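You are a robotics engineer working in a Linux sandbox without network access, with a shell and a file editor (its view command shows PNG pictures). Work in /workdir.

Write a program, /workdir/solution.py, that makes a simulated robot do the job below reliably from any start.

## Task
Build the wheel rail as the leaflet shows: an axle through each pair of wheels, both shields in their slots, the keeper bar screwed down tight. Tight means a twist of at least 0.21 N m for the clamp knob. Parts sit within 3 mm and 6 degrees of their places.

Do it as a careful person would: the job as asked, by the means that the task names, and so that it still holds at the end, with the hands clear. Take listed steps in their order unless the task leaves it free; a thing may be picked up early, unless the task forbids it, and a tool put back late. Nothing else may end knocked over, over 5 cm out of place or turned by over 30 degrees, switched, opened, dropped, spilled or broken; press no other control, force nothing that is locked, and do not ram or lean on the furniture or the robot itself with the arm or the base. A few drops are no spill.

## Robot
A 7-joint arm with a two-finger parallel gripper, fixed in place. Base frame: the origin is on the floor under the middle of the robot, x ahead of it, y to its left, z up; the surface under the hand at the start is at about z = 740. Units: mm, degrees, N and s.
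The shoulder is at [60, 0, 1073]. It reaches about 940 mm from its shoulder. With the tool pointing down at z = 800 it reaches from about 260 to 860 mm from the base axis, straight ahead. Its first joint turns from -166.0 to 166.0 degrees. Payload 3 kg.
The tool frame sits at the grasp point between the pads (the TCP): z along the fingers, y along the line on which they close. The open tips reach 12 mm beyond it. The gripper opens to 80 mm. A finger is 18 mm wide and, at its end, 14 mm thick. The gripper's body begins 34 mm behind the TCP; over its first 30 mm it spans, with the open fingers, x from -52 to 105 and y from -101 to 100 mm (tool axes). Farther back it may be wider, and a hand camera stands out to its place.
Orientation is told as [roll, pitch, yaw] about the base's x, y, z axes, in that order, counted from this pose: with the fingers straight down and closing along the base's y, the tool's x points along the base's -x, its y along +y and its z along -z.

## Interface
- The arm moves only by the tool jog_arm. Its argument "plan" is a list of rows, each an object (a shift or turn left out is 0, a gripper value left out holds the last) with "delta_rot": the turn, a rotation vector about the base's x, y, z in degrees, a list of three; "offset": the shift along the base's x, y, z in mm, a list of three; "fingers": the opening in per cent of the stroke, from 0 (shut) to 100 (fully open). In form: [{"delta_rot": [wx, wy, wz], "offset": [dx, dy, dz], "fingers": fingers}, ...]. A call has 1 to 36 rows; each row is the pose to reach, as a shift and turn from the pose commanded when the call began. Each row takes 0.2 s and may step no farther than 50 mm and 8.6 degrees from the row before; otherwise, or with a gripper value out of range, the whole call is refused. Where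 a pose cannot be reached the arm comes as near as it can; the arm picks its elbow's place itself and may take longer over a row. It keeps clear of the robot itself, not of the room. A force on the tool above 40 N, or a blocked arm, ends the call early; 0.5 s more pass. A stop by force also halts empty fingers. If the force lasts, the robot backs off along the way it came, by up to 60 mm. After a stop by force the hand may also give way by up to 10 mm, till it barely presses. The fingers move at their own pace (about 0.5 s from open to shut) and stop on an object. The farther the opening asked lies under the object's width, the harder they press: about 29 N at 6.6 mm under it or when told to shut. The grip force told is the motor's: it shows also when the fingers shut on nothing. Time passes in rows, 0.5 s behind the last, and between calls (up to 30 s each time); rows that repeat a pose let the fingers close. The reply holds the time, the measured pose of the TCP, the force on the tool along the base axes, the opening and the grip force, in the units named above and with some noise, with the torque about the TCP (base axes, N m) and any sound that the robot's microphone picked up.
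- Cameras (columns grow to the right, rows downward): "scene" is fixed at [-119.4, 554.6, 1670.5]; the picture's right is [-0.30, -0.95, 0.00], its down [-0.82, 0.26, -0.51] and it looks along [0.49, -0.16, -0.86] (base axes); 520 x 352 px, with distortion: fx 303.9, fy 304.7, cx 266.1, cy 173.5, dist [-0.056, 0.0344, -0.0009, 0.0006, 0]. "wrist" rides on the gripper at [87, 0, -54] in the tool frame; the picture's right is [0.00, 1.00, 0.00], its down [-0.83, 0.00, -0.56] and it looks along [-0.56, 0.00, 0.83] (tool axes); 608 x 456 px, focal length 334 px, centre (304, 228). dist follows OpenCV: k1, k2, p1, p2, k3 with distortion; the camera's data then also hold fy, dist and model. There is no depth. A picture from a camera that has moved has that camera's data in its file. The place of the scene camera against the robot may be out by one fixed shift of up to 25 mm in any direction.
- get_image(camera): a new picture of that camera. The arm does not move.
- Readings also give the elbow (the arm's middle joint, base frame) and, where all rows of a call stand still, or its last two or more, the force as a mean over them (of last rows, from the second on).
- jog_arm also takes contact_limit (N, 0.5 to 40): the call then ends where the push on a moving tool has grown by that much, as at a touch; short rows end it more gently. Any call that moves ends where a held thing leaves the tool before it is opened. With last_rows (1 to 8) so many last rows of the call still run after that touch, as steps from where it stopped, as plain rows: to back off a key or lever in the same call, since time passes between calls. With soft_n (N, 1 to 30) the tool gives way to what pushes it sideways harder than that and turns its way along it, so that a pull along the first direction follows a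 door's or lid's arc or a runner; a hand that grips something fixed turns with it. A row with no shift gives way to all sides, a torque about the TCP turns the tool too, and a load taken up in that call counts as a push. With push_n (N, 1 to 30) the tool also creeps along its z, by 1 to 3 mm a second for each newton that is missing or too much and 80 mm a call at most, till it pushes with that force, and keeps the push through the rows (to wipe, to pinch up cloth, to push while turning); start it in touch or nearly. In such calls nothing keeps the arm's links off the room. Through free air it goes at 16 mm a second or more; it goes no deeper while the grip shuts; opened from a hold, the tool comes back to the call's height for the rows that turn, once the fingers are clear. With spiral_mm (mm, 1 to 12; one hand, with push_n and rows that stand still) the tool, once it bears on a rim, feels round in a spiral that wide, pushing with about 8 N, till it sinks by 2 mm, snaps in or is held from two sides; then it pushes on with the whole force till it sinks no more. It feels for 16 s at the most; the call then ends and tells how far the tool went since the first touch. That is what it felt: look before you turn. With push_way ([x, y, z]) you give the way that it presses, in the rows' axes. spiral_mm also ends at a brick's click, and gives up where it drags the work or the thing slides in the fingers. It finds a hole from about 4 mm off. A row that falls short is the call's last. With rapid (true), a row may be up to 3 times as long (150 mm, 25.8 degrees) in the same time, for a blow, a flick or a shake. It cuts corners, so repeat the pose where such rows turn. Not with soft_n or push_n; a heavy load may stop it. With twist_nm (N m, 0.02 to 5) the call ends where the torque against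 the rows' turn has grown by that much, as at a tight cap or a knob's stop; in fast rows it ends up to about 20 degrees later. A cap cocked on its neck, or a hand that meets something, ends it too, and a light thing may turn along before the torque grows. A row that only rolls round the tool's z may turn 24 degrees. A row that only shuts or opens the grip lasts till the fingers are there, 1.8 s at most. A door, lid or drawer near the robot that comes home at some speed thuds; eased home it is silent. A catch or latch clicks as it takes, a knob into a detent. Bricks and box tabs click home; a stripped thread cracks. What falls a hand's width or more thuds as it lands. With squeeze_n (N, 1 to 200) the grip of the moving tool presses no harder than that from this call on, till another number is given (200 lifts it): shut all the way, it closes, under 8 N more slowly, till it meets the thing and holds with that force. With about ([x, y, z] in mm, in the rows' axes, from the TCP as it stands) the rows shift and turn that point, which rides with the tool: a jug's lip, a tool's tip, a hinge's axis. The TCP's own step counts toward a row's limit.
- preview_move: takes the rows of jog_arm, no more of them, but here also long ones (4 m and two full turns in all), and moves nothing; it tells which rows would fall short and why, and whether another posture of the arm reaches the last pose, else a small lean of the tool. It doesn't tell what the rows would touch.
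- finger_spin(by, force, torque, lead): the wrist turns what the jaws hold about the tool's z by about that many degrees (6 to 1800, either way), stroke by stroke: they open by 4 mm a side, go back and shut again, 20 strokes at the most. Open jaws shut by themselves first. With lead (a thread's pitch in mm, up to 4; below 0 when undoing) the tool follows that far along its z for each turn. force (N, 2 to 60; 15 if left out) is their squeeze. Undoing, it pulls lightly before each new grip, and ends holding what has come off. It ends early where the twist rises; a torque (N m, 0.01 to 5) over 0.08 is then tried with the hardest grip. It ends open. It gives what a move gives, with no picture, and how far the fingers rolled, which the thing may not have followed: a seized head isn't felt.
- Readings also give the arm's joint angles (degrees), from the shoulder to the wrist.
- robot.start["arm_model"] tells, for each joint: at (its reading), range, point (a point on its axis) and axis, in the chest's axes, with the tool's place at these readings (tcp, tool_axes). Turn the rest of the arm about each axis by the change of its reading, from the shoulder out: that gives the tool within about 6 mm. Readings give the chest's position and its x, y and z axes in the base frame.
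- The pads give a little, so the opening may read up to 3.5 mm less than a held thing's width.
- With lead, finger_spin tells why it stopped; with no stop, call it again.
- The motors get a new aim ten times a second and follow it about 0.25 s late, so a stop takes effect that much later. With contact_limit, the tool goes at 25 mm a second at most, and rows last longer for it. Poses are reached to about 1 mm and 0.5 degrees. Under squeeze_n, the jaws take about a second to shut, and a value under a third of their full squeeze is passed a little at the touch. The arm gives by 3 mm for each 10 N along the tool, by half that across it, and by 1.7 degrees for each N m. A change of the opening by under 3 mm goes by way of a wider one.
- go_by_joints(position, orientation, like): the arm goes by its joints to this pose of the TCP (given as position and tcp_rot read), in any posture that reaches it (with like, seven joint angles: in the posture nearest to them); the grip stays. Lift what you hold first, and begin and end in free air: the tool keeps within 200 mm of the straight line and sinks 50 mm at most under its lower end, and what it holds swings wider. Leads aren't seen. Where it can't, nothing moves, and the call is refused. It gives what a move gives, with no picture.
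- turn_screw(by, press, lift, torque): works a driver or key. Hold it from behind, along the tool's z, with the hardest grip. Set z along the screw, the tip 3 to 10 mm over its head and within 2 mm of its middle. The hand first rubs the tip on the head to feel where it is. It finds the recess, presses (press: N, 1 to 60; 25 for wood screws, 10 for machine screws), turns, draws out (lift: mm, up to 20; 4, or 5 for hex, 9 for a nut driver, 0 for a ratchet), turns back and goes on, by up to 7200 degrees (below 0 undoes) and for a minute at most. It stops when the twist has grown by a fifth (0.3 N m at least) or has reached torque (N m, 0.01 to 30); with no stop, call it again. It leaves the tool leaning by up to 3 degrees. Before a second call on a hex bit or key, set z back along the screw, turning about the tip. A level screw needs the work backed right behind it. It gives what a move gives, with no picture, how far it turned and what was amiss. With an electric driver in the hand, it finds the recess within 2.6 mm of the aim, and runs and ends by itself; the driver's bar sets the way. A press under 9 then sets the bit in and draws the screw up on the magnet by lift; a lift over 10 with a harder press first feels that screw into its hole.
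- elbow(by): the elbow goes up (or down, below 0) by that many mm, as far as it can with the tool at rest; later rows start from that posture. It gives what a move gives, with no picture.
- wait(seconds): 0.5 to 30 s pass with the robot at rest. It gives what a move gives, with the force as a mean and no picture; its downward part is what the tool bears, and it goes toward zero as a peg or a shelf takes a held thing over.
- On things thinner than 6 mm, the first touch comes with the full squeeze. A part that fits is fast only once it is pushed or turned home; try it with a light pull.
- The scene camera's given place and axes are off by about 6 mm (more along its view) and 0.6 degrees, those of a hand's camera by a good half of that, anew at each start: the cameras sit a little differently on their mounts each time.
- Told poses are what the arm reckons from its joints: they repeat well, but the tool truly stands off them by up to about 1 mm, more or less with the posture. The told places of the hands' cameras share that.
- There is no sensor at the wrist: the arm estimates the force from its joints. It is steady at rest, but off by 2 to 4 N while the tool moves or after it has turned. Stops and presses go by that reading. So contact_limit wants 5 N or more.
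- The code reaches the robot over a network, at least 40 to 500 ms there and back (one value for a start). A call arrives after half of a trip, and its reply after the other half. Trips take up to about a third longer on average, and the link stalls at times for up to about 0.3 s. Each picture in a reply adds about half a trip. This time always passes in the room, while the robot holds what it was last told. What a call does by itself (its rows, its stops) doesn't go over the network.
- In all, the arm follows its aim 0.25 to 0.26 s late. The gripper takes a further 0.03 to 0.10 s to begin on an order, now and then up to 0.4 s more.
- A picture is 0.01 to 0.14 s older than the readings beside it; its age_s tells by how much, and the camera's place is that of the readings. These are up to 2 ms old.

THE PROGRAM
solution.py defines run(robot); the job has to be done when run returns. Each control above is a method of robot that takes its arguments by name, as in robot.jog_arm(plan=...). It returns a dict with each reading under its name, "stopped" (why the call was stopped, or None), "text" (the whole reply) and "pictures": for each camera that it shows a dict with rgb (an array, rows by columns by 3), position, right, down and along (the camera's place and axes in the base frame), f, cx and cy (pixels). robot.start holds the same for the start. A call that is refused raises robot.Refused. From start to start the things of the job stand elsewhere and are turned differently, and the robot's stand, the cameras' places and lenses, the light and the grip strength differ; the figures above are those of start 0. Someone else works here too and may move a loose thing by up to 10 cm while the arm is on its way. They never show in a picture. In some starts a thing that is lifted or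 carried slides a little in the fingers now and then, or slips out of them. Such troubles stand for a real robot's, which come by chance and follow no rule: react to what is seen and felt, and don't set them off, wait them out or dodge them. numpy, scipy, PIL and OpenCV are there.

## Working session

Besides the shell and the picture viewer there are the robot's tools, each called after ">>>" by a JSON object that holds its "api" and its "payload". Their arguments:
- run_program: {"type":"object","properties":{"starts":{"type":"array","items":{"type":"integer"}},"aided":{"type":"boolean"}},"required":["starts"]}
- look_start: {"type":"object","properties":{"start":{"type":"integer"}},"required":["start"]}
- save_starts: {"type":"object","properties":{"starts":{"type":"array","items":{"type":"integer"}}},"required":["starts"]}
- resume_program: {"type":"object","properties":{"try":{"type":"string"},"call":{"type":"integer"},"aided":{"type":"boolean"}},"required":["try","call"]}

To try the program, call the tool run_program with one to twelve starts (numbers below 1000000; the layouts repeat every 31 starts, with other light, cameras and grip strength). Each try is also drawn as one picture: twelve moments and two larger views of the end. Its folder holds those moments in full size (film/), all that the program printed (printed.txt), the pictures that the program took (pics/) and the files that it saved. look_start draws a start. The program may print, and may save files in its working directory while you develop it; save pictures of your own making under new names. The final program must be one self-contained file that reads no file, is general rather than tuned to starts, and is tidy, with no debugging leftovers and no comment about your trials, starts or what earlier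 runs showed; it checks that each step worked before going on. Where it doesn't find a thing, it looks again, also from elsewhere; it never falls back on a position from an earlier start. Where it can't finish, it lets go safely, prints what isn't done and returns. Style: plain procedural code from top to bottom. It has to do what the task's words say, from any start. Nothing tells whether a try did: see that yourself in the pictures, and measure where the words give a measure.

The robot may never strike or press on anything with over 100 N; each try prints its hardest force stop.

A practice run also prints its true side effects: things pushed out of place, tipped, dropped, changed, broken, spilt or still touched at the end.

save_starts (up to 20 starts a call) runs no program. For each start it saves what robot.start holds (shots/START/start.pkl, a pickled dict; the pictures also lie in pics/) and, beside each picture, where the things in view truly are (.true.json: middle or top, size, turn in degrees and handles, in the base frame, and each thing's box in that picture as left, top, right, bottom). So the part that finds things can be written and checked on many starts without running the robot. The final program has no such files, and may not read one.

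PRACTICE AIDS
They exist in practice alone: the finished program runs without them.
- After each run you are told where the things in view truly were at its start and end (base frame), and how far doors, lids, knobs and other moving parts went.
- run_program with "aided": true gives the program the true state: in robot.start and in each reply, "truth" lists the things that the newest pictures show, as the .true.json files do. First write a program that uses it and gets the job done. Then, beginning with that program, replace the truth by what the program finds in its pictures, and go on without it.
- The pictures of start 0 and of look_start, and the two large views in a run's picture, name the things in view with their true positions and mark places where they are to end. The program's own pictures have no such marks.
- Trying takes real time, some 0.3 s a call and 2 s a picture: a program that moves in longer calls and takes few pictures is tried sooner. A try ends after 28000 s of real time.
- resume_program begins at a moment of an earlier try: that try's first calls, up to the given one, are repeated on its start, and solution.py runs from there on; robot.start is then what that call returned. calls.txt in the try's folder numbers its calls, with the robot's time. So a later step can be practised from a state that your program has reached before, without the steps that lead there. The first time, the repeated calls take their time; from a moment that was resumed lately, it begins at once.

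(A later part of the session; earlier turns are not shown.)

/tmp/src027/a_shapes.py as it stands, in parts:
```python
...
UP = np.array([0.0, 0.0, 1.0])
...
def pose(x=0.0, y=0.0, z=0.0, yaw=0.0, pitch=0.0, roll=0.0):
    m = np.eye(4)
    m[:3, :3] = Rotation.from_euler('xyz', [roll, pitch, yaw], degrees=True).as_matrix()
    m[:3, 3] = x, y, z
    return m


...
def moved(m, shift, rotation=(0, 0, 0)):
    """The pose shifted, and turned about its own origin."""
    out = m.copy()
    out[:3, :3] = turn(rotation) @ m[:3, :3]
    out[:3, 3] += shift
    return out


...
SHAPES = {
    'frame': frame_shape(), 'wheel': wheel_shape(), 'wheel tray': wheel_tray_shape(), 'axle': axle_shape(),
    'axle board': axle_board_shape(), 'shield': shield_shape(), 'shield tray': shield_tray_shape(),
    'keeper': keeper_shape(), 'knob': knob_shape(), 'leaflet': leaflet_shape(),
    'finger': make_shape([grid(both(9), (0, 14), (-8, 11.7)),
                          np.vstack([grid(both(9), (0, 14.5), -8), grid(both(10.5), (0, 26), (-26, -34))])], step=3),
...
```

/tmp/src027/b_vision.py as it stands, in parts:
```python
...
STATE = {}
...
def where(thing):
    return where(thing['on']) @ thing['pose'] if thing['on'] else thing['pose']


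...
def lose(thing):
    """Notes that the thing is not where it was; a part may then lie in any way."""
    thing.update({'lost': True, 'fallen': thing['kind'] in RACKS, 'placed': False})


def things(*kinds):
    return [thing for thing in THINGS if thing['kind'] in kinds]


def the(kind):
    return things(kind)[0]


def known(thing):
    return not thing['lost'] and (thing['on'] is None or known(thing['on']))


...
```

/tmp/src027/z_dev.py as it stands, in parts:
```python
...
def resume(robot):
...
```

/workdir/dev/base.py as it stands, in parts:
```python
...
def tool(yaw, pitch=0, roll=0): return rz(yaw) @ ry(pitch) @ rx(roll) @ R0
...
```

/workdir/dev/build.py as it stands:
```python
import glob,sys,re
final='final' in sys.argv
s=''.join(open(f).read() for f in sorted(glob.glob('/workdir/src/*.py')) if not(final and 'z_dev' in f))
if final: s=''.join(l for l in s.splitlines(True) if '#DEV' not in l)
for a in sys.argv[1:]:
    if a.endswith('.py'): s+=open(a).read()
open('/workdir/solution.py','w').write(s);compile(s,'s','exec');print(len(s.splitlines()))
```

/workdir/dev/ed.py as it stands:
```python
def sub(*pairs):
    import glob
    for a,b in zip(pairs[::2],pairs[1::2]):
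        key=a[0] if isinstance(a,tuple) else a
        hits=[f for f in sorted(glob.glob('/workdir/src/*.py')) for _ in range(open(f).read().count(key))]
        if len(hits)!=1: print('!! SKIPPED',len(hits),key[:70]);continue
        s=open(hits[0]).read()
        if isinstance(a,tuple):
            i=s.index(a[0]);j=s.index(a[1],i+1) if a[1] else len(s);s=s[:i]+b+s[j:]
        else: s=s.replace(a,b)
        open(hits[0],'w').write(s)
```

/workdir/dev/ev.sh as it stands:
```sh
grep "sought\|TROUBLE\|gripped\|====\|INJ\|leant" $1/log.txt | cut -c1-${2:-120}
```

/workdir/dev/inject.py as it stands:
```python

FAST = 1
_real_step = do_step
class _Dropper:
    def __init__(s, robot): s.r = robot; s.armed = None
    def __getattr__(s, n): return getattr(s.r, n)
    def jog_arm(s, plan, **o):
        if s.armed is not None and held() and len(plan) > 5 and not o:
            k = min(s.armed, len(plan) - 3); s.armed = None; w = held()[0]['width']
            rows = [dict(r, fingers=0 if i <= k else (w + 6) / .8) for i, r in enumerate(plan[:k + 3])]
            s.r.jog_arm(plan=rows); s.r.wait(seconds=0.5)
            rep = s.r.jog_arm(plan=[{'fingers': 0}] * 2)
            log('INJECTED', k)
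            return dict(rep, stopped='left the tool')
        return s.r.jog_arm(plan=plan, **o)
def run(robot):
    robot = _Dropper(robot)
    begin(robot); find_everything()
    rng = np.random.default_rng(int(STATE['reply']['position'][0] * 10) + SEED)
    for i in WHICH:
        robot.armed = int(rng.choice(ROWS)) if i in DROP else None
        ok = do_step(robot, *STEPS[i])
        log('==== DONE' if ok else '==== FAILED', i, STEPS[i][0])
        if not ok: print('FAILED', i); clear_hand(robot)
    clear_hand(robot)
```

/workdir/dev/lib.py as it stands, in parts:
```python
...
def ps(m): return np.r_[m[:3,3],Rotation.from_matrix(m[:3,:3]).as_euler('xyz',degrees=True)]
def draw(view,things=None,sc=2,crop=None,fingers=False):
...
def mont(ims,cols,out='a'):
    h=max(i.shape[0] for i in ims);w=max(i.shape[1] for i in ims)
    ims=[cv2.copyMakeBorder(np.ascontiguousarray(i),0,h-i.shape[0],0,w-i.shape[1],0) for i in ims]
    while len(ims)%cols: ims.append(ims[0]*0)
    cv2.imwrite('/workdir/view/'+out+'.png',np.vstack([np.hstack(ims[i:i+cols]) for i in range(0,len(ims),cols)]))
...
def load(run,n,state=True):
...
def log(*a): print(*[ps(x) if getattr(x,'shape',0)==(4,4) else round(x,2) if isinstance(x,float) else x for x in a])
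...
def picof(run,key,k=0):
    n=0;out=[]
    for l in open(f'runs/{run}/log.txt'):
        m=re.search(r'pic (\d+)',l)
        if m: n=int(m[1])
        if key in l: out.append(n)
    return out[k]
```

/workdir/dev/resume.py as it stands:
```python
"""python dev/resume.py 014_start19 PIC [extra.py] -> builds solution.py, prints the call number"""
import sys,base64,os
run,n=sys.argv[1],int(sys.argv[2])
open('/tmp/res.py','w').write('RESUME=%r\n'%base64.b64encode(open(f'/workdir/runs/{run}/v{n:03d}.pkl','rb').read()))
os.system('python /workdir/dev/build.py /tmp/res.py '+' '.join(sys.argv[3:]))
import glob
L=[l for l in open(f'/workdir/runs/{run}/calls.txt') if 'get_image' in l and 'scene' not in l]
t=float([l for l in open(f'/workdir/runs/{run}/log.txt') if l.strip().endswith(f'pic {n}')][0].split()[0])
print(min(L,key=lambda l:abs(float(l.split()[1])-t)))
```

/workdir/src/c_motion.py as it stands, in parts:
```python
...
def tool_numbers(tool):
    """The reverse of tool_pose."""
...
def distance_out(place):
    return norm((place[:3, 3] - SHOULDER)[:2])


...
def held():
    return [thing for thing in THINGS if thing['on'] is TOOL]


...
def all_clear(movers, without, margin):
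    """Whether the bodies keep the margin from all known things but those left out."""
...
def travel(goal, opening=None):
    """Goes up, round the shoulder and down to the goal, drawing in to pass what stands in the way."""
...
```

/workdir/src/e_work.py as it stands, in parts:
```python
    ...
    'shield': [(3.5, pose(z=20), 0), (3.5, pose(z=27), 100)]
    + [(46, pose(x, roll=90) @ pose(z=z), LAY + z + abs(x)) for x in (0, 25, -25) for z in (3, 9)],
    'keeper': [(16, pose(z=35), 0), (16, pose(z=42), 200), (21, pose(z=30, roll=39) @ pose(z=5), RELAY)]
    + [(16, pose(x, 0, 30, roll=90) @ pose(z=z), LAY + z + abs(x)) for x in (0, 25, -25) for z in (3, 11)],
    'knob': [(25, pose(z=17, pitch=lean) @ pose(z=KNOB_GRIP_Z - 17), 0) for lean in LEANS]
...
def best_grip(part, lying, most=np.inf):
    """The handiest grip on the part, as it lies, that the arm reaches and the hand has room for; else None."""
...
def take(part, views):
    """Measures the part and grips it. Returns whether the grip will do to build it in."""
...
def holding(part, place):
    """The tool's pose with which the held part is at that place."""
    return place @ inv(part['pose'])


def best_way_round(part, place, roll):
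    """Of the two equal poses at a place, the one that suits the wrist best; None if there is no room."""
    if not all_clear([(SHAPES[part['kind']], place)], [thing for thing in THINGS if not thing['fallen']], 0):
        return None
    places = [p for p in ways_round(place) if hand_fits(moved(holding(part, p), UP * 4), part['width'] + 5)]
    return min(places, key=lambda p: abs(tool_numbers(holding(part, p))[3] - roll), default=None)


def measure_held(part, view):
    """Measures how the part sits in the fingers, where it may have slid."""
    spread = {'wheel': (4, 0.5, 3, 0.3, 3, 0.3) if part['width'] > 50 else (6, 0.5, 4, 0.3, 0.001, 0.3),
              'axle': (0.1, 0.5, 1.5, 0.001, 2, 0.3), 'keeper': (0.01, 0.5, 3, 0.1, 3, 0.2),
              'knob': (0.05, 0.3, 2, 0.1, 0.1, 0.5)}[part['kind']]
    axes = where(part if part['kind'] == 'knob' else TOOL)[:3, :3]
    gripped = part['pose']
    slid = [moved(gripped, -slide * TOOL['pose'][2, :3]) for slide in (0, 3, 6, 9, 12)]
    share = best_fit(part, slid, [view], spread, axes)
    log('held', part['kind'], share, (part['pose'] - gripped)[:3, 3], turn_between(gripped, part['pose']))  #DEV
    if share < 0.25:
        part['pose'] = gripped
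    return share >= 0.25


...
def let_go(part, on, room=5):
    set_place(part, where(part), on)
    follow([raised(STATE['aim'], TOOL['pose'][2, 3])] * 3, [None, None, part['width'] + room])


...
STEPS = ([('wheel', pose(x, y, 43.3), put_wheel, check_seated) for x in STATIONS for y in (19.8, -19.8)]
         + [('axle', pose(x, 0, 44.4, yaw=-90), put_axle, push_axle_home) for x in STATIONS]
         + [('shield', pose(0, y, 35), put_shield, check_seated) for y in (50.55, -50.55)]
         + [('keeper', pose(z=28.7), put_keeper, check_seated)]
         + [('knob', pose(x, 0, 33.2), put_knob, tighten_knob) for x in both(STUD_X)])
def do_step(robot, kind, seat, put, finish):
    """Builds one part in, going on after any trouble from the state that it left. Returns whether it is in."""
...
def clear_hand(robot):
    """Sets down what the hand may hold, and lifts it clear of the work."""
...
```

```bash
cd /workdir && cat > /tmp/e.py <<'E'
exec(open('dev/ed.py').read())
sub("LAY + z + abs(x)) for x in (0, 25, -25) for z in (3, 9)]","LAY + z + abs(x)) for x in range(-132, 133, 22) for z in (3, 9)]",
"LAY + z + abs(x)) for x in (0, 25, -25) for z in (3, 11)]","LAY + z + abs(x)) for x in range(-75, 76, 25) for z in (3, 11)]")
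E
python /tmp/e.py; for k in shield; do python dev/t_fall.py $k 4 v | cut -c1-100; done
cat > /tmp/t.py <<'E'
exec(open('dev/lib.py').read())
import warnings;warnings.simplefilter('ignore')
ims=[]
for run in sorted(glob.glob('runs/02[34]_*')):
  run=os.path.basename(run);k=0
  while True:
    try: n=picof(run,'cannot get at',k)+1
    except IndexError: break
    kind=re.findall(r'cannot get at the (\w+)',open(f'runs/{run}/log.txt').read())[k];k+=1
    load(run,n)
    for p in [t for t in things(kind) if t['fallen'] and known(t)][-1:]:
        g=best_grip(p,where(p));F=where(the('frame'))
        print(run,kind,ps(inv(F)@where(p)).round(),g and (g['width'],round(g['opening']),tool_numbers(g['tool']).round(),(inv(where(p))@g['tool'])[0,3].round()))
        if kind=='shield': ims.append(draw(load(run,n-2,False),[p],sc=.8))
mont(ims,3)
E
python /tmp/t.py
```

```text
026_start40 0 r738 [  1. 107.   2.  90.   0.  -0.] 0.4s []
026_start42 0 r783 [ 40. 121.   2.  90.   0.  -1.] 0.3s ['leaflet']
026_start43 0 r605 [ -31. -101.    2.   90.   -0.  177.] 0.3s ['keeper']
026_start44 0 r582 [-63. -93.   2.  90.   0.   3.] 0.4s ['frame']
026_start44 0 r792 [ -31.  117.    2.   90.   -0. -175.] 0.2s []
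026_start44 0 r581 [-27. -94.   2.  90.  -0. 178.] 0.3s ['frame']
026_start44 0 r577 [ -41.  -98.    2.   90.   -0. -179.] 0.3s []
026_start48 0 r721 [46. 96.  2. 90.  0.  2.] 0.3s ['frame']
026_start48 0 r786 [-21. 146.   2.  90.   0.  19.] 0.3s ['leaflet']
026_start48 0 r754 [-41. 107.   2.  90.  -0. 173.] 0.1s ['frame']
026_start49 0 r780 [ 16. 109.   2.  90.  -0. 172.] 0.3s ['frame', 'leaflet']
026_start53 0 r481 [ 18. -99.   2.  90.   0.   1.] 0.3s ['shield tray']
026_start53 0 r194 [   3. -419.    2.   90.   -0.  121.] 0.1s []
026_start83 0 r755 [-67.  97.   2.  90.  -0. 180.] 0.2s []
027_start31 0 r454 [   0. -179.    7.   90.    0.  -10.] 0.5s ['shield tray', 'keeper']
027_start32 0 r520 [ -46. -106.    2.   90.   -0.   -5.] 0.4s ['frame']
027_start34 0 r662 [21. 91.  2. 90.  0. -2.] 0.3s ['frame']
027_start34 0 r467 [  12. -105.    2.   90.   -0. -179.] 0.4s ['shield tray']
027_start34 0 r483 [ -0. -86.   2.  90.   0.   0.] 0.3s ['frame']
027_start36 0 r565 [ -24. -112.    2.   90.   -0.  179.] 0.4s ['knob']
027_start37 0 r493 [ -11. -134.    2.   90.    0.   -4.] 0.4s ['shield tray', 'keeper']
027_start40 0 r745 [-63. 111.   2.  90.  -0. 172.] 0.2s ['frame']
027_start49 0 r822 [-110.  156.    2.   90.   -0.  164.] 0.1s []
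027_start51 0 r556 [ 34. -90.   2.  90.   0.  -0.] 0.4s ['frame']
027_start51 0 r570 [-42. -91.   2.  90.   0.   0.] 0.3s ['frame']
027_start52 0 r554 [ -6. -94.   2.  90.   0.  -3.] 0.3s ['frame', 'keeper']
027_start52 0 r754 [ -36.  106.    2.   90.   -0. -178.] 0.3s ['leaflet']
[((0, 'none'), 27), ((0, 'relay'), 57)]
023_start22 axle [149. -48.  44.  -0.   1. -88.] (7.3, 39, array([583.,  26., 784.,  77.,   0.,  -1.]), np.float64(0.0))
023_start24 axle [  93. -114.    4.   -0.    2.   13.] (7.3, 61, array([526.,  55., 754.,  25.,   2.,  -0.]), np.float64(-0.0))
024_start11 shield [ -40. -162.   28.  -20.    0.  -12.] None
024_start11 shield [ -41. -163.   28.   21.    0.  168.] (3.5, 28, array([ 494.,   56.,  790., -102.,   -5.,  -24.]), np.float64(0.0))
024_start12 shield [ 20. -89.   5.  83.  -0.   1.] None
024_start12 shield [ 20. -89.   5.  83.  -0.   1.] None
024_start12 keeper [  -5.  -93.   17. -103.    0. -180.] (16, 30, array([577.,  48., 757.,  83.,  -2., -12.]), np.float64(-0.0))
024_start14 shield [  -2.   85.    3.  -92.    0. -180.] (46, 53, array([709.,  37., 760.,  95.,  -1.,  10.]), np.float64(-88.0))
024_start14 shield [  -1.   85.    3.   89.   -0. -180.] None
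024_start17 keeper [ -1.   1.  44. -61.   0.   0.] (16, 24, array([ 657.,   46.,  808., -104.,   -4.,  -16.]), np.float64(25.0))
024_start18 keeper [   1.   10.   58.   91.   -0. -180.] (16, 30, array([710.,  53., 800., -83.,   0.,   1.]), np.float64(0.0))
024_start2 shield [ -40. -107.    7.   75.    1.   -1.] None
024_start2 shield [ -41. -108.    2.  -88.   -0.   -1.] None
```

View /workdir/view/a.png

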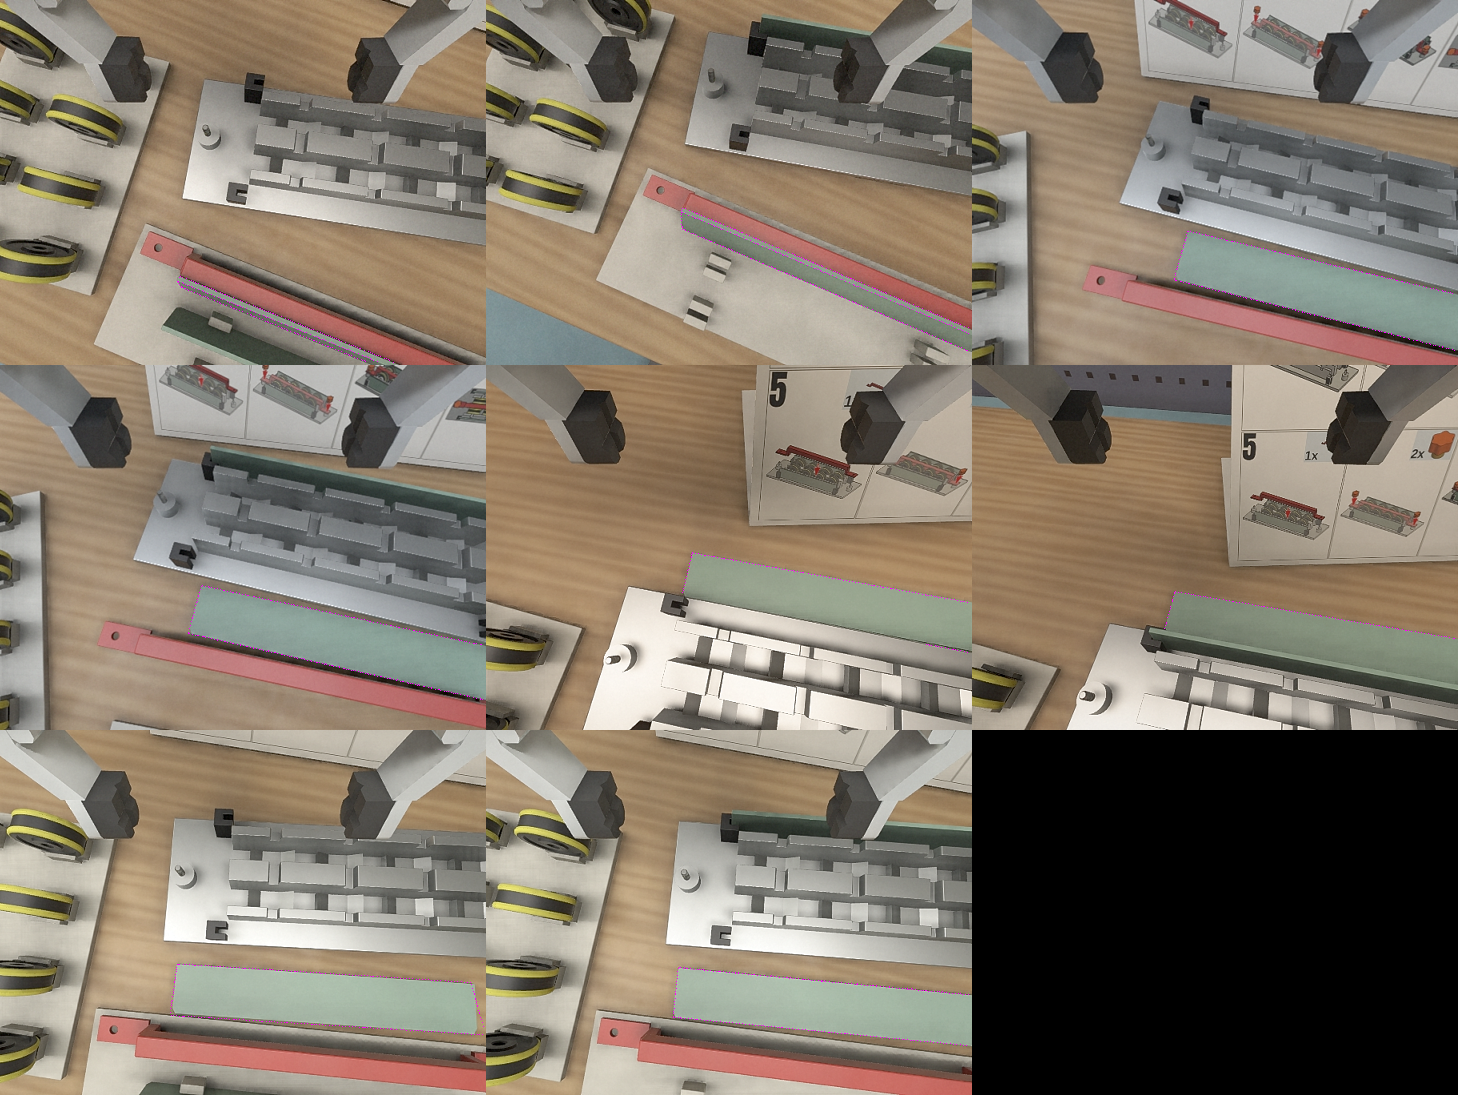

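```bash
cd /workdir && sed -i "s/^    robot = _Dropper(robot)$/    robot = _Dropper(robot)\n    if 'RESUME' in globals(): resume(robot)/" dev/inject.py && cat > /tmp/x.py <<'E'

def run(robot):
    resume(robot)
    for i in (12, 13, 14):
        kind = STEPS[i][0]
        if i != 13:
            p = [t for t in things(kind) if not t['placed']][0]
            take(p, [])
            spots = sorted(STATE['bare spots'], key=lambda s: -s[0])
            for (_, spot), yaw in product(spots, range(0, 180, 15)):
                place = spot @ pose(z=STATE['bench'] + 25, yaw=yaw, roll=30)
                if 420 < distance_out(spot) < 680 and all_clear([(SHAPES[kind], moved(place, -20 * UP))], [p], 40) and best_way_round(p, place, 45) is not None:
                    break
            travel(holding(p, best_way_round(p, place, 45)))
            let_go(p, None, 40); lose(p); log('INJECTED', place)
        log('==== DONE' if do_step(robot, *STEPS[i]) else '==== FAILED', i)
    clear_hand(robot)
E
python - <<'E'
exec(open('dev/lib.py').read())
for r in ('027_start34','027_start31','027_start32','027_start37','027_start52','026_start42'): print(r,picof(r,'DONE 12 ')+1)
E
```

```text
027_start34 46
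027_start31 46
027_start32 46
027_start37 46
027_start52 46
026_start42 46
```

```bash
cd /workdir && python dev/resume.py 027_start34 46 /tmp/x.py
```

```text
1749
208 336.1 s get_image
```

>>> {"api": "resume_program", "payload": {"try": "027_start34", "call": 208}}

```text
start 34: the program crashed; ended at 436 s after 50 calls; force stops 0; side effects: side shield is still touched; picture: runs/028_start34/film.png
truly, at the start (base frame, mm): wheel rail frame middle [380.0, 471.0, 764.0], turned 153.0 degrees; rail wheel middle [33.0, 762.0, 779.0], turned -75.0 degrees; rail wheel middle [55.0, 677.0, 779.0], turned -75.0 degrees; rail wheel middle [93.0, 778.0, 779.0], turned -75.0 degrees; rail wheel middle [115.0, 693.0, 779.0], turned -75.0 degrees; rail wheel middle [153.0, 794.0, 779.0], turned -75.0 degrees; rail wheel middle [175.0, 709.0, 779.0], turned -75.0 degrees; rail wheel middle [213.0, 809.0, 779.0], turned -75.0 degrees; rail wheel middle [235.0, 724.0, 779.0], turned -75.0 degrees; steel axle middle [547.0, 238.0, 766.0], turned -45.0 degrees; steel axle middle [578.0, 207.0, 766.0], turned -45.0 degrees; steel axle middle [609.0, 176.0, 766.0], turned -45.0 degrees; steel axle middle [640.0, 145.0, 766.0], turned -45.0 degrees; side shield middle [217.0, 254.0, 768.0], turned -46.0 degrees; side shield middle [247.0, 284.0, 768.0], turned -46.0 degrees; keeper bar middle [279.0, 314.0, 764.0], turned -46.0 degrees
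truly, at the end (base frame, mm): wheel rail frame middle [380.0, 470.0, 764.0], turned 153.0 degrees; rail wheel middle [417.0, 473.0, 783.0], turned -27.0 degrees; rail wheel middle [303.0, 533.0, 783.0], turned -27.0 degrees; rail wheel middle [400.0, 439.0, 783.0], turned -27.0 degrees; rail wheel middle [285.0, 497.0, 783.0], turned -27.0 degrees; rail wheel middle [474.0, 445.0, 783.0], turned -27.0 degrees; rail wheel middle [360.0, 502.0, 783.0], turned -28.0 degrees; rail wheel middle [456.0, 410.0, 783.0], turned -27.0 degrees; rail wheel middle [342.0, 468.0, 783.0], turned -27.0 degrees; side shield middle [594.0, 192.0, 871.0], turned 45.0 degrees; side shield middle [403.0, 516.0, 775.0], turned -27.0 degrees; keeper bar middle [279.0, 314.0, 764.0], turned -46.0 degrees; clamp knob middle [718.0, 108.0, 751.0], turned -5.0 degrees; clamp knob middle [600.0, 7.0, 751.0], turned 21.0 degrees; axle board middle [558.0, 156.0, 753.0], turned -45.0 degrees; shield board middle [249.0, 285.0, 750.0], turned -46.0 degrees
Traceback (most recent call last):
  File "solution.py", line 1748, in run
    log('==== DONE' if do_step(robot, *STEPS[i]) else '==== FAILED', i)
                       ~~~~~~~^^^^^^^^^^^^^^^^^^
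  File "solution.py", line 1662, in do_step
    set_down(part)
    ~~~~~~~~^^^^^^
  File "solution.py", line 1436, in set_down
    if not (set_in_rack(part) or set_aside(part)):
                                 ~~~~~~~~~^^^^^^
  File "solution.py", line 1423, in set_aside
    measure_held(part, snap())
    ~~~~~~~~~~~~^^^^^^^^^^^^^^
  File "solution.py", line 1317, in measure_held
    spread = {'wheel': (4, 0.5, 3, 0.3, 3, 0.3) if part['width'] > 50 else (6, 0.5, 4, 0.3, 0.001, 0.3),
             ~~~~~~~~~~~~~~~~~~~~~~~~~~~~~~~~~~~~~~~~~~~~~~~~~~~~~~~~~~~~~~~~~~~~~~~~~~~~~~~~~~~~~~~~~~~
KeyError: 'shield'
```

```bash
cd /workdir && sh dev/ev.sh runs/028_start34; cat > /tmp/e.py <<'E'
exec(open('dev/ed.py').read())
sub("""              'knob': (0.05, 0.3, 2, 0.1, 0.1, 0.5)}""","""              'shield': (0.01, 0.5, 2, 0.1, 6, 0.2), 'knob': (0.05, 0.3, 2, 0.1, 0.1, 0.5)}""")
E
python /tmp/e.py; python dev/resume.py 027_start34 46 /tmp/x.py
```

```text
348 gripped shield 3.40 [-0.65 -0.09 -0.19] [299.4 58.3 787.9 75.8 0.49 1.94] True
356 INJECTED [-92.0 652.0 764.6 30.0 0.00 90.0]
373 gripped shield 3.40 [0.59 -0.11 0.07] [339.5 56.6 787.9 77.6 -0.00 0.00] True
399 ==== DONE 12
411 sought shield True [-93.4 648.6 743.3 84.6 0.13 89.8]
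427 gripped shield 44.90 [-0.20 0.34 0.30] [668.5 103.3 752.9 166.5 -1.00 0.30] False
1749
208 336.1 s get_image
```

>>> {"api": "resume_program", "payload": {"try": "027_start34", "call": 208}}

```text
start 34: the program ran to its end; ended at 883 s after 321 calls; force stops 4, the hardest at 49 N; side effects: none; picture: runs/029_start34/film.png
truly, at the start (base frame, mm): wheel rail frame middle [380.0, 471.0, 764.0], turned 153.0 degrees; rail wheel middle [33.0, 762.0, 779.0], turned -75.0 degrees; rail wheel middle [55.0, 677.0, 779.0], turned -75.0 degrees; rail wheel middle [93.0, 778.0, 779.0], turned -75.0 degrees; rail wheel middle [115.0, 693.0, 779.0], turned -75.0 degrees; rail wheel middle [153.0, 794.0, 779.0], turned -75.0 degrees; rail wheel middle [175.0, 709.0, 779.0], turned -75.0 degrees; rail wheel middle [213.0, 809.0, 779.0], turned -75.0 degrees; rail wheel middle [235.0, 724.0, 779.0], turned -75.0 degrees; steel axle middle [547.0, 238.0, 766.0], turned -45.0 degrees; steel axle middle [578.0, 207.0, 766.0], turned -45.0 degrees; steel axle middle [609.0, 176.0, 766.0], turned -45.0 degrees; steel axle middle [640.0, 145.0, 766.0], turned -45.0 degrees; side shield middle [217.0, 254.0, 768.0], turned -46.0 degrees; side shield middle [247.0, 284.0, 768.0], turned -46.0 degrees; keeper bar middle [279.0, 314.0, 764.0], turned -46.0 degrees
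truly, at the end (base frame, mm): wheel rail frame middle [380.0, 471.0, 764.0], turned 153.0 degrees; rail wheel middle [417.0, 473.0, 783.0], turned -27.0 degrees; rail wheel middle [303.0, 533.0, 783.0], turned -27.0 degrees; rail wheel middle [400.0, 439.0, 783.0], turned -27.0 degrees; rail wheel middle [285.0, 498.0, 783.0], turned -27.0 degrees; rail wheel middle [474.0, 445.0, 783.0], turned -27.0 degrees; rail wheel middle [360.0, 503.0, 783.0], turned -27.0 degrees; rail wheel middle [456.0, 410.0, 783.0], turned -27.0 degrees; rail wheel middle [343.0, 468.0, 783.0], turned -27.0 degrees; side shield middle [356.0, 426.0, 775.0], turned 153.0 degrees; side shield middle [403.0, 515.0, 775.0], turned -27.0 degrees; keeper bar middle [604.0, 184.0, 770.0], turned 45.0 degrees; clamp knob middle [718.0, 108.0, 751.0], turned -5.0 degrees; clamp knob middle [600.0, 7.0, 751.0], turned 21.0 degrees; axle board middle [557.0, 157.0, 753.0], turned -45.0 degrees; shield board middle [250.0, 288.0, 750.0], turned -46.0 degrees
Trouble: there is no place to set the shield down.
Trouble: there is no place to set the shield down.
Trouble: there is no place to set the shield down.
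Trouble: there is no place to set the shield down.
Trouble: there is no place to set the shield down.
Trouble: there is no place to set the keeper down.
Trouble: there is no place to set the keeper down.
Trouble: the hand has no room to put the keeper in.
Trouble: there is no place to set the keeper down.
Trouble: the hand has no room to put the keeper in.
Trouble: there is no place to set the keeper down.
Trouble: the hand has no room to put the keeper in.
Trouble: there is no place to set the keeper down.
Trouble: the hand has no room to put the keeper in.
Trouble: there is no place to set the keeper down.
Trouble: the hand has no room to put the keeper in.
```

```bash
cd /workdir && grep -v "fallen\|pic \|    \. [0-9f]" runs/029_start34/log.txt | cut -c1-140 | head -90
```

```text
338 measure shield tray 0.90 1.00 [-0.32 0.58 0.00 -0.00 0.00 -0.15]
338 measure shield 0.79 1.00 [-0.50 -0.34 -0.00 -0.00 0.00 0.10]
342 measure shield tray 0.90 1.00 [-0.01 -0.01 0.00 -0.00 -0.00 0.02]
342 measure shield 0.86 1.00 [-0.05 -0.11 0.00 0.00 0.00 -0.05]
348 gripped shield 3.40 [0.07 -0.28 -0.10] [299.4 58.3 787.9 75.8 0.49 1.94] True
356 INJECTED [-92.0 652.0 764.6 30.0 0.00 90.0]
360 measure shield tray 0.92 1.00 [0.11 -0.01 0.00 0.00 0.00 0.01]
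360 measure shield 0.79 1.00 [-0.11 -0.33 0.01 -0.00 0.00 0.07]
364 straightened [97.8, -2.0, -44.4, 137.0, 3.1, 70.1, 8.0] [52.7, -1.4, 0.6, 136.9, 4.4, 70.2, 6.9]
368 measure shield tray 0.89 0.98 [-0.02 -0.15 0.00 0.00 -0.00 0.04]
368 measure shield 0.87 1.00 [-0.13 0.02 0.01 -0.00 0.00 -0.08]
373 gripped shield 3.10 [0.04 -0.04 0.58] [339.5 56.5 787.9 77.6 0.00 -0.00] True
377 measure frame 0.88 1.00 [0.21 -0.74 -0.00 -0.00 -0.00 0.03]
381 rim -0.19
384 entry [0.11 0.37 -22.1 -0.11 -0.03 -0.16]
393 lowered 1.80 -1.09
398 measure frame 0.87 1.00 [0.12 0.15 0.00 0.00 -0.00 -0.02]
398 measure shield 0.95 1.00 [0.13 -0.22 0.13 0.10 -0.06 -0.01]
398 ==== DONE 12
407 measure wheel tray 0.77 1.00 [0.00 1.12 0.00 -0.00 -0.00 -0.04]
407 sought shield True [-93.5 648.4 744.1 -84.4 -0.09 -90.5]
413 measure shield 0.90 0.99 [-2.44 2.13 -0.51 -4.36 0.05 0.05]
418 measure shield 0.92 0.99 [-0.15 0.18 -0.03 -0.01 -0.01 0.03]
423 gripped shield 44.90 [-0.02 0.46 0.08] [668.9 103.3 753.0 166.2 -1.17 0.30] False
432 held shield 0.91 [-0.00 0.01 -0.19] [-0.00 0.05 0.17]
437 bench 8 0.13
446 measure frame 0.78 1.00 [-1.13 0.69 -0.00 0.00 0.00 0.11]
446 measure axle board 0.72 0.87 [0.09 0.11 -0.00 0.00 0.00 0.01]
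446 sought shield True [594.1 191.6 768.6 89.3 0.19 45.3]
452 straightened [68.2, 32.9, -43.5, 100.1, 5.0, 73.1, 7.2] [56.9, 28.7, -29.8, 99.8, -3.1, 73.3, 12.7]
455 measure shield 0.86 1.00 [-0.19 0.21 -0.02 0.35 -0.05 -0.02]
460 measure shield 0.75 1.00 [0.20 -0.80 -0.10 -0.30 -0.02 0.23]
465     . jammed 10.10
468 gripped shield 3.10 [-0.37 -0.20 0.47] [561.6 21.0 776.7 24.2 -35.2 -15.8] False
473 straightened [85.3, 18.4, -59.1, 130.6, -39.3, 34.5, 15.9] [64.7, 12.5, -37.7, 129.5, -49.2, 39.4, 22.0]
477 measure shield tray 0.75 1.00 [-0.23 -0.20 -0.00 -0.00 -0.00 0.07]
480 rim 0.64
483 entry [0.27 -0.61 -19.4 -0.10 0.20 0.31]
488 lowered 1.80 16.44
491 lowered 1.20 16.54
493 lowered 2 16.44
496 lowered 3 16.24
498 measure shield tray 0.91 1.00 [-0.29 0.12 0.00 0.00 -0.00 -0.10]
502 rim 0.24
504 entry [-0.69 0.59 -19.1 -0.00 -0.00 0.31]
507 lowered 1.80 16.34
511 lowered 1.20 16.14
514 lowered 2 15.94
520 lowered 3 16.04
520 TROUBLE there is no place to set the shield down [247.2 286.9 808.6 179.8 0.20 -45.8] 3.10
522 measure shield tray 0.91 1.00 [0.03 0.15 -0.00 -0.00 -0.00 0.14]
526 rim -0.76
528 entry [-0.18 0.67 -18.8 -0.10 -0.20 0.05]
530 lowered 1.80 15.74
533 lowered 1.20 15.84
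536 lowered 2 15.74
538 lowered 3 15.54
541 straightened [87.6, -39.0, -36.0, 169.2, -29.6, 48.2, -55.4] [86.3, -38.5, -34.6, 169.3, -28.3, 47.7, -56.4]
543 measure shield tray 0.92 1.00 [0.02 0.04 -0.00 0.00 -0.00 -0.14]
547 rim -0.46
549 entry [0.39 0.20 -18.7 -0.10 0.10 -0.19]
551 lowered 1.80 15.44
557 lowered 1.20 15.54
560 lowered 2 15.64
564 lowered 3 15.44
564 TROUBLE there is no place to set the shield down [253.0 284.1 808.0 180.0 0.10 -45.8] 3.10
567 measure shield tray 0.79 1.00 [-0.39 -0.44 -0.00 -0.00 -0.00 -0.07]
571 rim -0.46
573 entry [-0.16 0.56 -18.8 -0.00 -0.00 0.04]
575 lowered 1.80 15.34
578 lowered 1.20 15.24
582 lowered 2 15.34
584 lowered 3 15.24
587 straightened [87.8, -39.2, -36.2, 169.3, -29.8, 48.1, -54.9] [86.9, -38.8, -35.1, 169.4, -28.8, 47.7, -55.7]
589 measure shield tray 0.94 1.00 [0.20 0.44 0.00 -0.00 0.00 0.06]
593 rim -0.96
595 entry [0.15 0.64 -17.8 -0.00 -0.10 -0.10]
600 lowered 1.80 15.04
605 lowered 1.20 15.04
611 lowered 2 14.94
616 lowered 3 15.14
616 TROUBLE there is no place to set the shield down [250.7 288.4 807.7 -179.7 0.10 -46.0] 3.10
618 measure shield tray 0.81 1.00 [0.07 -0.11 -0.00 -0.00 0.00 0.00]
622 rim -3.06
624 entry [0.11 0.75 -17.4 -0.20 -0.50 -0.49]
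627 lowered 1.80 14.54
629 lowered 1.20 14.44
631 lowered 2 14.64
633 lowered 3 14.64
636 straightened [90.2, -39.3, -38.6, 168.7, -31.5, 48.4, -53.4] [89.2, -38.8, -37.4, 168.8, -30.5, 48.0, -54.2]
```

```bash
cd /workdir && awk '$1>=477 && $1<=496' runs/029_start34/log.txt | cut -c1-170; grep -v "fallen\|pic \|    \. [0-9f]" runs/029_start34/log.txt | awk '$1>=690' | grep -v "measure\|entry" | cut -c1-120 | head -50; grep -c "stopped.*40\|force on the tool.*above" runs/029_start34/log.txt;  grep "stopped" runs/029_start34/log.txt | grep -v "changed by as much" | cut -c1-330 | head -5
```

```text
477     . 16  [220.1 256.3 882.3] [0.04 0.25 0.30] [0.07 -0.21 -0.13] [1.5, -1.7, -2.1] 0.00 3.10 35.30 [84, -22, -34, 172, -26, 28, -58] 
477   pic 18
477 measure shield tray 0.75 1.00 [-0.23 -0.20 -0.00 -0.00 -0.00 0.07]
478     . 3  [216.0 252.3 822.0] [-0.19 -0.28 -0.56] [0.28 -0.14 0.19] [1.0, 0.2, -2.7] 0.09 3.10 35.00 [92, -4, -39, 173, -16, 9, -65] 
480     . 13 {'contact_limit': 7} [215.3 252.6 809.2] [-0.89 0.02 12.6] [0.35 -0.07 0.19] [-0.7, -1.9, 3.2] -0.06 3.10 35.20 [99, 0, -40, 173, 3, 5, -78] ["stopped in row
480 rim 0.64
482     . 2  [217.2 252.7 812.3] [1.01 0.12 0.10] [-0.14 0.00 -0.31] [0.3, -0.9, -1.1] -0.15 3.10 35.40 [98, 0, -41, 173, -4, 7, -72] 
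483     . 2  [220.4 256.3 812.0] [0.62 0.23 -0.20] [-0.21 -0.07 -0.31] [-0.2, -0.6, -0.3] -0.09 3.10 35.00 [99, 0, -41, 172, -1, 7, -74] 
483 entry [0.27 -0.61 -19.4 -0.10 0.20 0.31]
487     . 31 {'contact_limit': 14} [220.4 258.8 808.9] [0.62 2.73 3.50] [-0.07 0.07 0.19] [1.2, -0.2, -1.3] 0.04 3.10 35.10 [99, 1, -38, 171, 7, 7, -81] ["stopped in row 
488     . 9 {'contact_limit': 7} [220.5 259.1 809.0] [0.72 3.03 17.4] [-0.07 0.07 0.19] [-1.7, -0.2, 0.7] -0.03 3.10 35.00 [99, 1, -39, 171, 7, 7, -81] ["stopped in row 2
488 lowered 1.80 16.44
490     . 31 {'contact_limit': 14} [220.8 256.5 809.1] [1.02 0.43 3.70] [-0.07 -0.07 0.09] [1.2, -1.0, 0.1] -0.11 3.10 35.20 [99, 1, -39, 172, 6, 6, -80] ["stopped in row
491     . 9 {'contact_limit': 7} [221.0 256.7 809.1] [1.22 0.63 17.5] [-0.07 -0.07 0.09] [-1.4, 1.4, 4.5] -0.04 3.10 34.70 [99, 1, -39, 172, 6, 6, -80] ["stopped in row 1
491 lowered 1.20 16.54
492     . 31 {'contact_limit': 14} [220.5 256.6 809.2] [0.72 0.53 3.80] [-0.07 -0.07 0.09] [0.8, 0.7, 0.3] 0.04 3.10 35.00 [99, 1, -39, 172, 5, 6, -80] ["stopped in row 2
493     . 9 {'contact_limit': 7} [220.5 256.7 809.0] [0.72 0.63 17.4] [0.42 -0.29 -0.41] [0.6, -0.6, 3.9] 0.00 3.10 35.10 [99, 1, -38, 172, 8, 6, -81] ["stopped in row 2:
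493 lowered 2 16.44
495     . 31 {'contact_limit': 14} [221.0 255.3 808.9] [1.22 -0.77 3.50] [-0.14 0.28 0.09] [-1.0, 0.3, 4.3] 0.03 3.10 34.90 [99, 1, -39, 172, 7, 7, -81] ["stopped in row 
496     . 9 {'contact_limit': 7} [221.2 255.7 808.8] [1.42 -0.37 17.2] [-0.14 0.28 0.09] [1.0, 0.6, 0.0] 0.06 3.10 34.50 [99, 1, -39, 172, 8, 7, -82] ["stopped in row 2: 
496 lowered 3 16.24
690 rim -1.66
695 lowered 1.80 14.44
699 lowered 1.20 14.44
704 lowered 2 14.44
708 lowered 3 14.44
708 TROUBLE there is no place to set the shield down [250.6 285.0 807.0 -179.6 -0.10 -46.0] 3.10
713 straightened [95.9, -32.9, -44.8, 162.9, -32.2, 46.1, -54.5] [29.7, -28.2, 30.1, 163.9, 20.5, 42.4, -92.6]
719 rim -1.26
725 lowered 1.80 14.24
729 lowered 1.20 14.34
733 lowered 2 14.34
741 lowered 3 1.54
752 straightened [-1.0, -14.0, 55.2, 144.4, 15.5, 70.7, -1.8] [52.6, -8.3, 1.8, 144.9, 5.2, 68.8, 7.4]
760 gripped shield 3.40 [0.07 -0.62 -0.62] [302.5 58.5 787.9 75.4 0.50 1.94] True
769 rim 0.12
780 lowered 1.80 -1.18
786 ==== DONE 13
797 gripped keeper 15.80 [0.17 0.09 -0.29] [385.9 55.2 781.0 78.8 -0.21 0.22] True
805 INJECTED [-92.0 652.0 764.6 30.0 0.00 90.0]
812 sought keeper True [-86.9 650.8 750.6 94.8 0.10 90.5]
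829 gripped keeper 16.80 [0.18 0.68 -0.01] [661.2 100.2 755.1 170.4 6.03 -0.72] False
838 held keeper 0.98 [-0.00 -0.34 -2.16] [-0.00 0.54 0.02]
842 bench 8 3.08
844 bench 12 2.88
853 straightened [43.2, 36.6, -46.2, 94.8, 38.9, 84.5, -34.6] [-15.6, 29.7, 25.4, 97.1, 4.8, 73.8, -13.3]
857 sought keeper True [616.5 171.5 769.9 90.1 -0.10 -135.3]
874 gripped keeper 22.50 [-0.46 -0.56 0.29] [567.6 20.1 777.6 24.7 -35.5 -16.0] False
876 TROUBLE there is no place to set the keeper down [592.7 194.7 797.3 -141.0 -0.20 -135.2] 22.50
876 TROUBLE there is no place to set the keeper down [592.7 194.7 797.3 -141.0 -0.20 -135.2] 22.50
876 TROUBLE the hand has no room to put the keeper in [592.7 194.7 797.3 -141.0 -0.20 -135.2] 22.50
876 TROUBLE there is no place to set the keeper down [592.7 194.7 797.3 -141.0 -0.20 -135.2] 22.50
876 TROUBLE the hand has no room to put the keeper in [592.7 194.7 797.3 -141.0 -0.20 -135.2] 22.50
876 TROUBLE there is no place to set the keeper down [592.7 194.7 797.3 -141.0 -0.20 -135.2] 22.50
876 TROUBLE the hand has no room to put the keeper in [592.7 194.7 797.3 -141.0 -0.20 -135.2] 22.50
876 TROUBLE there is no place to set the keeper down [592.7 194.7 797.3 -141.0 -0.20 -135.2] 22.50
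876 TROUBLE the hand has no room to put the keeper in [592.7 194.7 797.3 -141.0 -0.20 -135.2] 22.50
876 TROUBLE there is no place to set the keeper down [592.7 194.7 797.3 -141.0 -0.20 -135.2] 22.50
876 TROUBLE the hand has no room to put the keeper in [592.7 194.7 797.3 -141.0 -0.20 -135.2] 22.50
876 ==== FAILED 14
1
631     . 8 {'contact_limit': 7} [220.9 259.6 807.2] [1.24 3.10 15.6] [0.14 0.14 0.09] [0.0, 0.4, 4.9] -0.04 3.10 35.30 [108, 2, -44, 171, 18, 7, -88] ['stops so far: 1, the hardest at 47 N', 'stopped in row 2: the force on the tool passed its limit at 47 N (the readings are from after the stop); the commanded pose is now the me
633     . 8 {'contact_limit': 7} [221.2 260.5 807.2] [1.54 4.00 15.6] [0.14 0.14 0.09] [-1.1, -1.5, 6.9] 0.01 3.10 34.80 [107, 3, -43, 171, 18, 7, -88] ['stops so far: 2, the hardest at 47 N', 'stopped in row 1: the force on the tool passed its limit at 47 N (the readings are from after the stop); the commanded pose is now the m
669     . 13 {'contact_limit': 7} [216.5 254.6 805.4] [0.47 1.85 8.84] [-0.44 -0.70 -0.21] [-0.3, 1.9, 3.3] 0.19 3.10 34.90 [112, 2, -49, 172, 13, 5, -84] ['stops so far: 3, the hardest at 47 N', 'stopped in row 10: the force on the tool passed its limit at 40 N (the readings are from after the stop); the commanded pose is now t
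674     . 8 {'contact_limit': 7} [221.9 259.4 807.1] [2.28 3.17 15.5] [0.50 0.20 -0.01] [1.7, -0.9, 5.0] -0.06 3.10 34.90 [109, 3, -45, 171, 23, 6, -92] ['stops so far: 4, the hardest at 49 N', 'stopped in row 2: the force on the tool passed its limit at 49 N (the readings are from after the stop); the commanded pose is now the 
```

```bash
cd /workdir && awk '$1>=713 && $1<=760' runs/029_start34/log.txt | cut -c1-150; cat > /tmp/t.py <<'E'
exec(open('dev/lib.py').read())
ims=[]
for n in (18,19):
    v=load('029_start34',n); ims.append(draw(v,held()+things('shield tray'),sc=1.3))
mont(ims,2)
E
python /tmp/t.py
```

```text
713 straightened [95.9, -32.9, -44.8, 162.9, -32.2, 46.1, -54.5] [29.7, -28.2, 30.1, 163.9, 20.5, 42.4, -92.6]
715     . 5  [219.9 256.5 882.1] [0.13 -0.49 0.10] [-0.14 0.14 -0.13] [1.4, 0.3, -0.6] 0.07 3.10 34.50 [33, -21, 32, 172, 24, 28, -92] ['stops so far:
715   pic 33
715 measure shield tray 0.83 1.00 [-0.08 -0.10 -0.00 -0.00 0.00 -0.06]
716     . 3  [216.5 253.8 822.7] [0.45 0.29 0.14] [-0.07 0.07 -0.08] [0.0, -0.2, 0.0] 0.13 3.10 35.30 [25, -4, 37, 173, 14, 10, -85] ['stops so far: 4
719     . 14 {'contact_limit': 7} [218.0 254.7 807.3] [1.95 1.19 10.7] [-0.21 0.07 -0.18] [-1.3, 1.0, 0.1] -0.05 3.10 35.00 [19, 1, 36, 172, -8, 6, -7
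719 rim -1.26
720     . 2  [215.7 253.9 808.9] [-0.35 0.39 -1.40] [-0.14 0.14 -0.08] [-0.6, 0.7, -1.7] -0.05 3.10 35.40 [18, 0, 38, 173, -2, 6, -73] ['stops so far:
721     . 2  [219.5 257.4 810.0] [-0.14 0.41 -0.30] [-0.14 0.14 -0.08] [-0.9, 1.2, -0.8] -0.07 3.10 34.90 [18, 0, 38, 172, -3, 7, -73] ['stops so far:
721 entry [-0.39 -0.19 -17.4 -0.20 -0.00 0.08]
724     . 31 {'contact_limit': 14} [220.7 257.0 807.0] [1.06 0.01 3.50] [-0.21 0.07 -0.08] [0.8, 0.4, 0.4] -0.06 3.10 35.30 [18, 2, 36, 171, -10, 6, -
725     . 8 {'contact_limit': 7} [220.9 258.0 806.8] [1.26 1.01 15.2] [-0.07 0.07 -0.08] [-0.4, 0.4, 2.7] 0.00 3.10 35.30 [18, 2, 36, 171, -10, 6, -68
725 lowered 1.80 14.24
728     . 31 {'contact_limit': 14} [220.0 257.6 807.0] [0.36 0.61 3.50] [0.07 -0.07 0.12] [1.3, -0.6, -1.9] 0.06 3.10 35.30 [18, 2, 36, 172, -11, 6, -
729     . 8 {'contact_limit': 7} [220.1 257.8 806.9] [0.46 0.81 15.3] [0.14 -0.14 0.12] [-0.6, 0.6, 2.3] 0.12 3.10 35.40 [18, 2, 36, 172, -12, 6, -67]
729 lowered 1.20 14.34
732     . 31 {'contact_limit': 14} [220.7 259.1 807.0] [1.06 2.11 3.50] [0.07 -0.07 0.12] [0.5, 2.0, -0.3] -0.09 3.10 34.90 [18, 2, 35, 171, -12, 6, -
733     . 8 {'contact_limit': 7} [220.6 259.2 806.9] [0.96 2.21 15.3] [0.14 -0.14 0.12] [-0.9, -0.1, 1.1] 0.00 3.10 35.50 [18, 2, 35, 171, -12, 6, -67
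733 lowered 2 14.34
740     . 31 {'contact_limit': 14} [219.1 257.1 804.1] [-0.54 0.11 0.60] [-0.21 0.22 -0.18] [1.6, 0.2, 0.4] 0.17 3.10 35.30 [18, 3, 34, 171, -15, 6, -
741     . 6 {'contact_limit': 7} [219.2 257.1 794.1] [-0.44 0.11 2.54] [-0.64 -0.34 -0.18] [-0.6, 0.0, 1.2] 0.05 3.10 35.00 [28, 6, 20, 169, -33, 5, -
741 lowered 3 1.54
743     . 3  [219.2 256.8 793.9] [-0.44 -0.19 -0.20] [-0.35 -0.06 -0.08] [0.3, 0.1, -1.0] 0.02 13.00 0.10 [27, 6, 21, 169, -32, 5, -52] ['stops so far
747     . 17  [253.2 293.5 910.3] [-0.47 -0.42 0.41] [0.27 -0.02 -0.17] [-2.3, 1.0, -0.3] -0.14 79.80 0.10 [-3, -5, 58, 146, 10, 62, 2] ['stops so far
747   pic 34
747 measure shield tray 0.90 0.95 [0.20 2.95 0.00 0.00 0.00 -0.08]
747     . fits [0.77 0.52 0.50 0.51 0.50 0.50 0.50 0.49 0.50]
747 measure shield 0.77 1.00 [-1.33 -0.71 -0.01 -0.00 0.00 -0.04]
749     . 3  [253.0 293.8 950.2] [-0.53 0.00 0.20] [0.19 -0.01 -0.12] [-1.0, 0.9, 0.0] -0.23 79.80 0.10 [-1, -14, 55, 144, 15, 70, -1] ['stops so far:
752 straightened [-1.0, -14.0, 55.2, 144.4, 15.5, 70.7, -1.8] [52.6, -8.3, 1.8, 144.9, 5.2, 68.8, 7.4]
755     . 15  [218.8 259.0 882.1] [-0.04 0.66 0.10] [-0.21 -0.07 -0.06] [0.6, -0.3, -0.9] 0.02 17.80 0.20 [61, -18, -3, 171, -1, 28, -74] ['stops so f
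755   pic 35
755 measure shield tray 0.88 0.85 [-0.04 -0.04 0.00 0.00 -0.00 0.02]
755     . fits [0.82 0.61 0.61 0.63 0.60 0.61 0.68 0.69 0.60]
755 measure shield 0.82 1.00 [-0.30 -0.03 0.01 0.00 0.00 -0.06]
757     . 4  [219.0 259.2 809.7] [0.44 0.67 -0.18] [-0.21 -0.07 -0.12] [-0.7, -0.6, -0.1] 0.01 17.80 0.10 [63, 0, -4, 170, 2, 10, -77] ['stops so far:
759     . 6 {'contact_limit': 9} [217.5 257.6 787.3] [-0.51 -0.40 -0.59] [-0.14 0.00 0.08] [0.4, -0.1, -1.0] 0.06 17.80 0.10 [64, 7, -3, 170, 10, 5, -
760     . 2 {'squeeze_n': 200} [218.1 258.3 787.5] [0.09 0.30 -0.39] [-0.07 -0.07 0.08] [2.1, 0.9, -0.5] 0.07 3.40 35.10 [64, 7, -3, 170, 10, 5, -83] 
760 gripped shield 3.40 [0.07 -0.62 -0.62] [302.5 58.5 787.9 75.4 0.50 1.94] True
```

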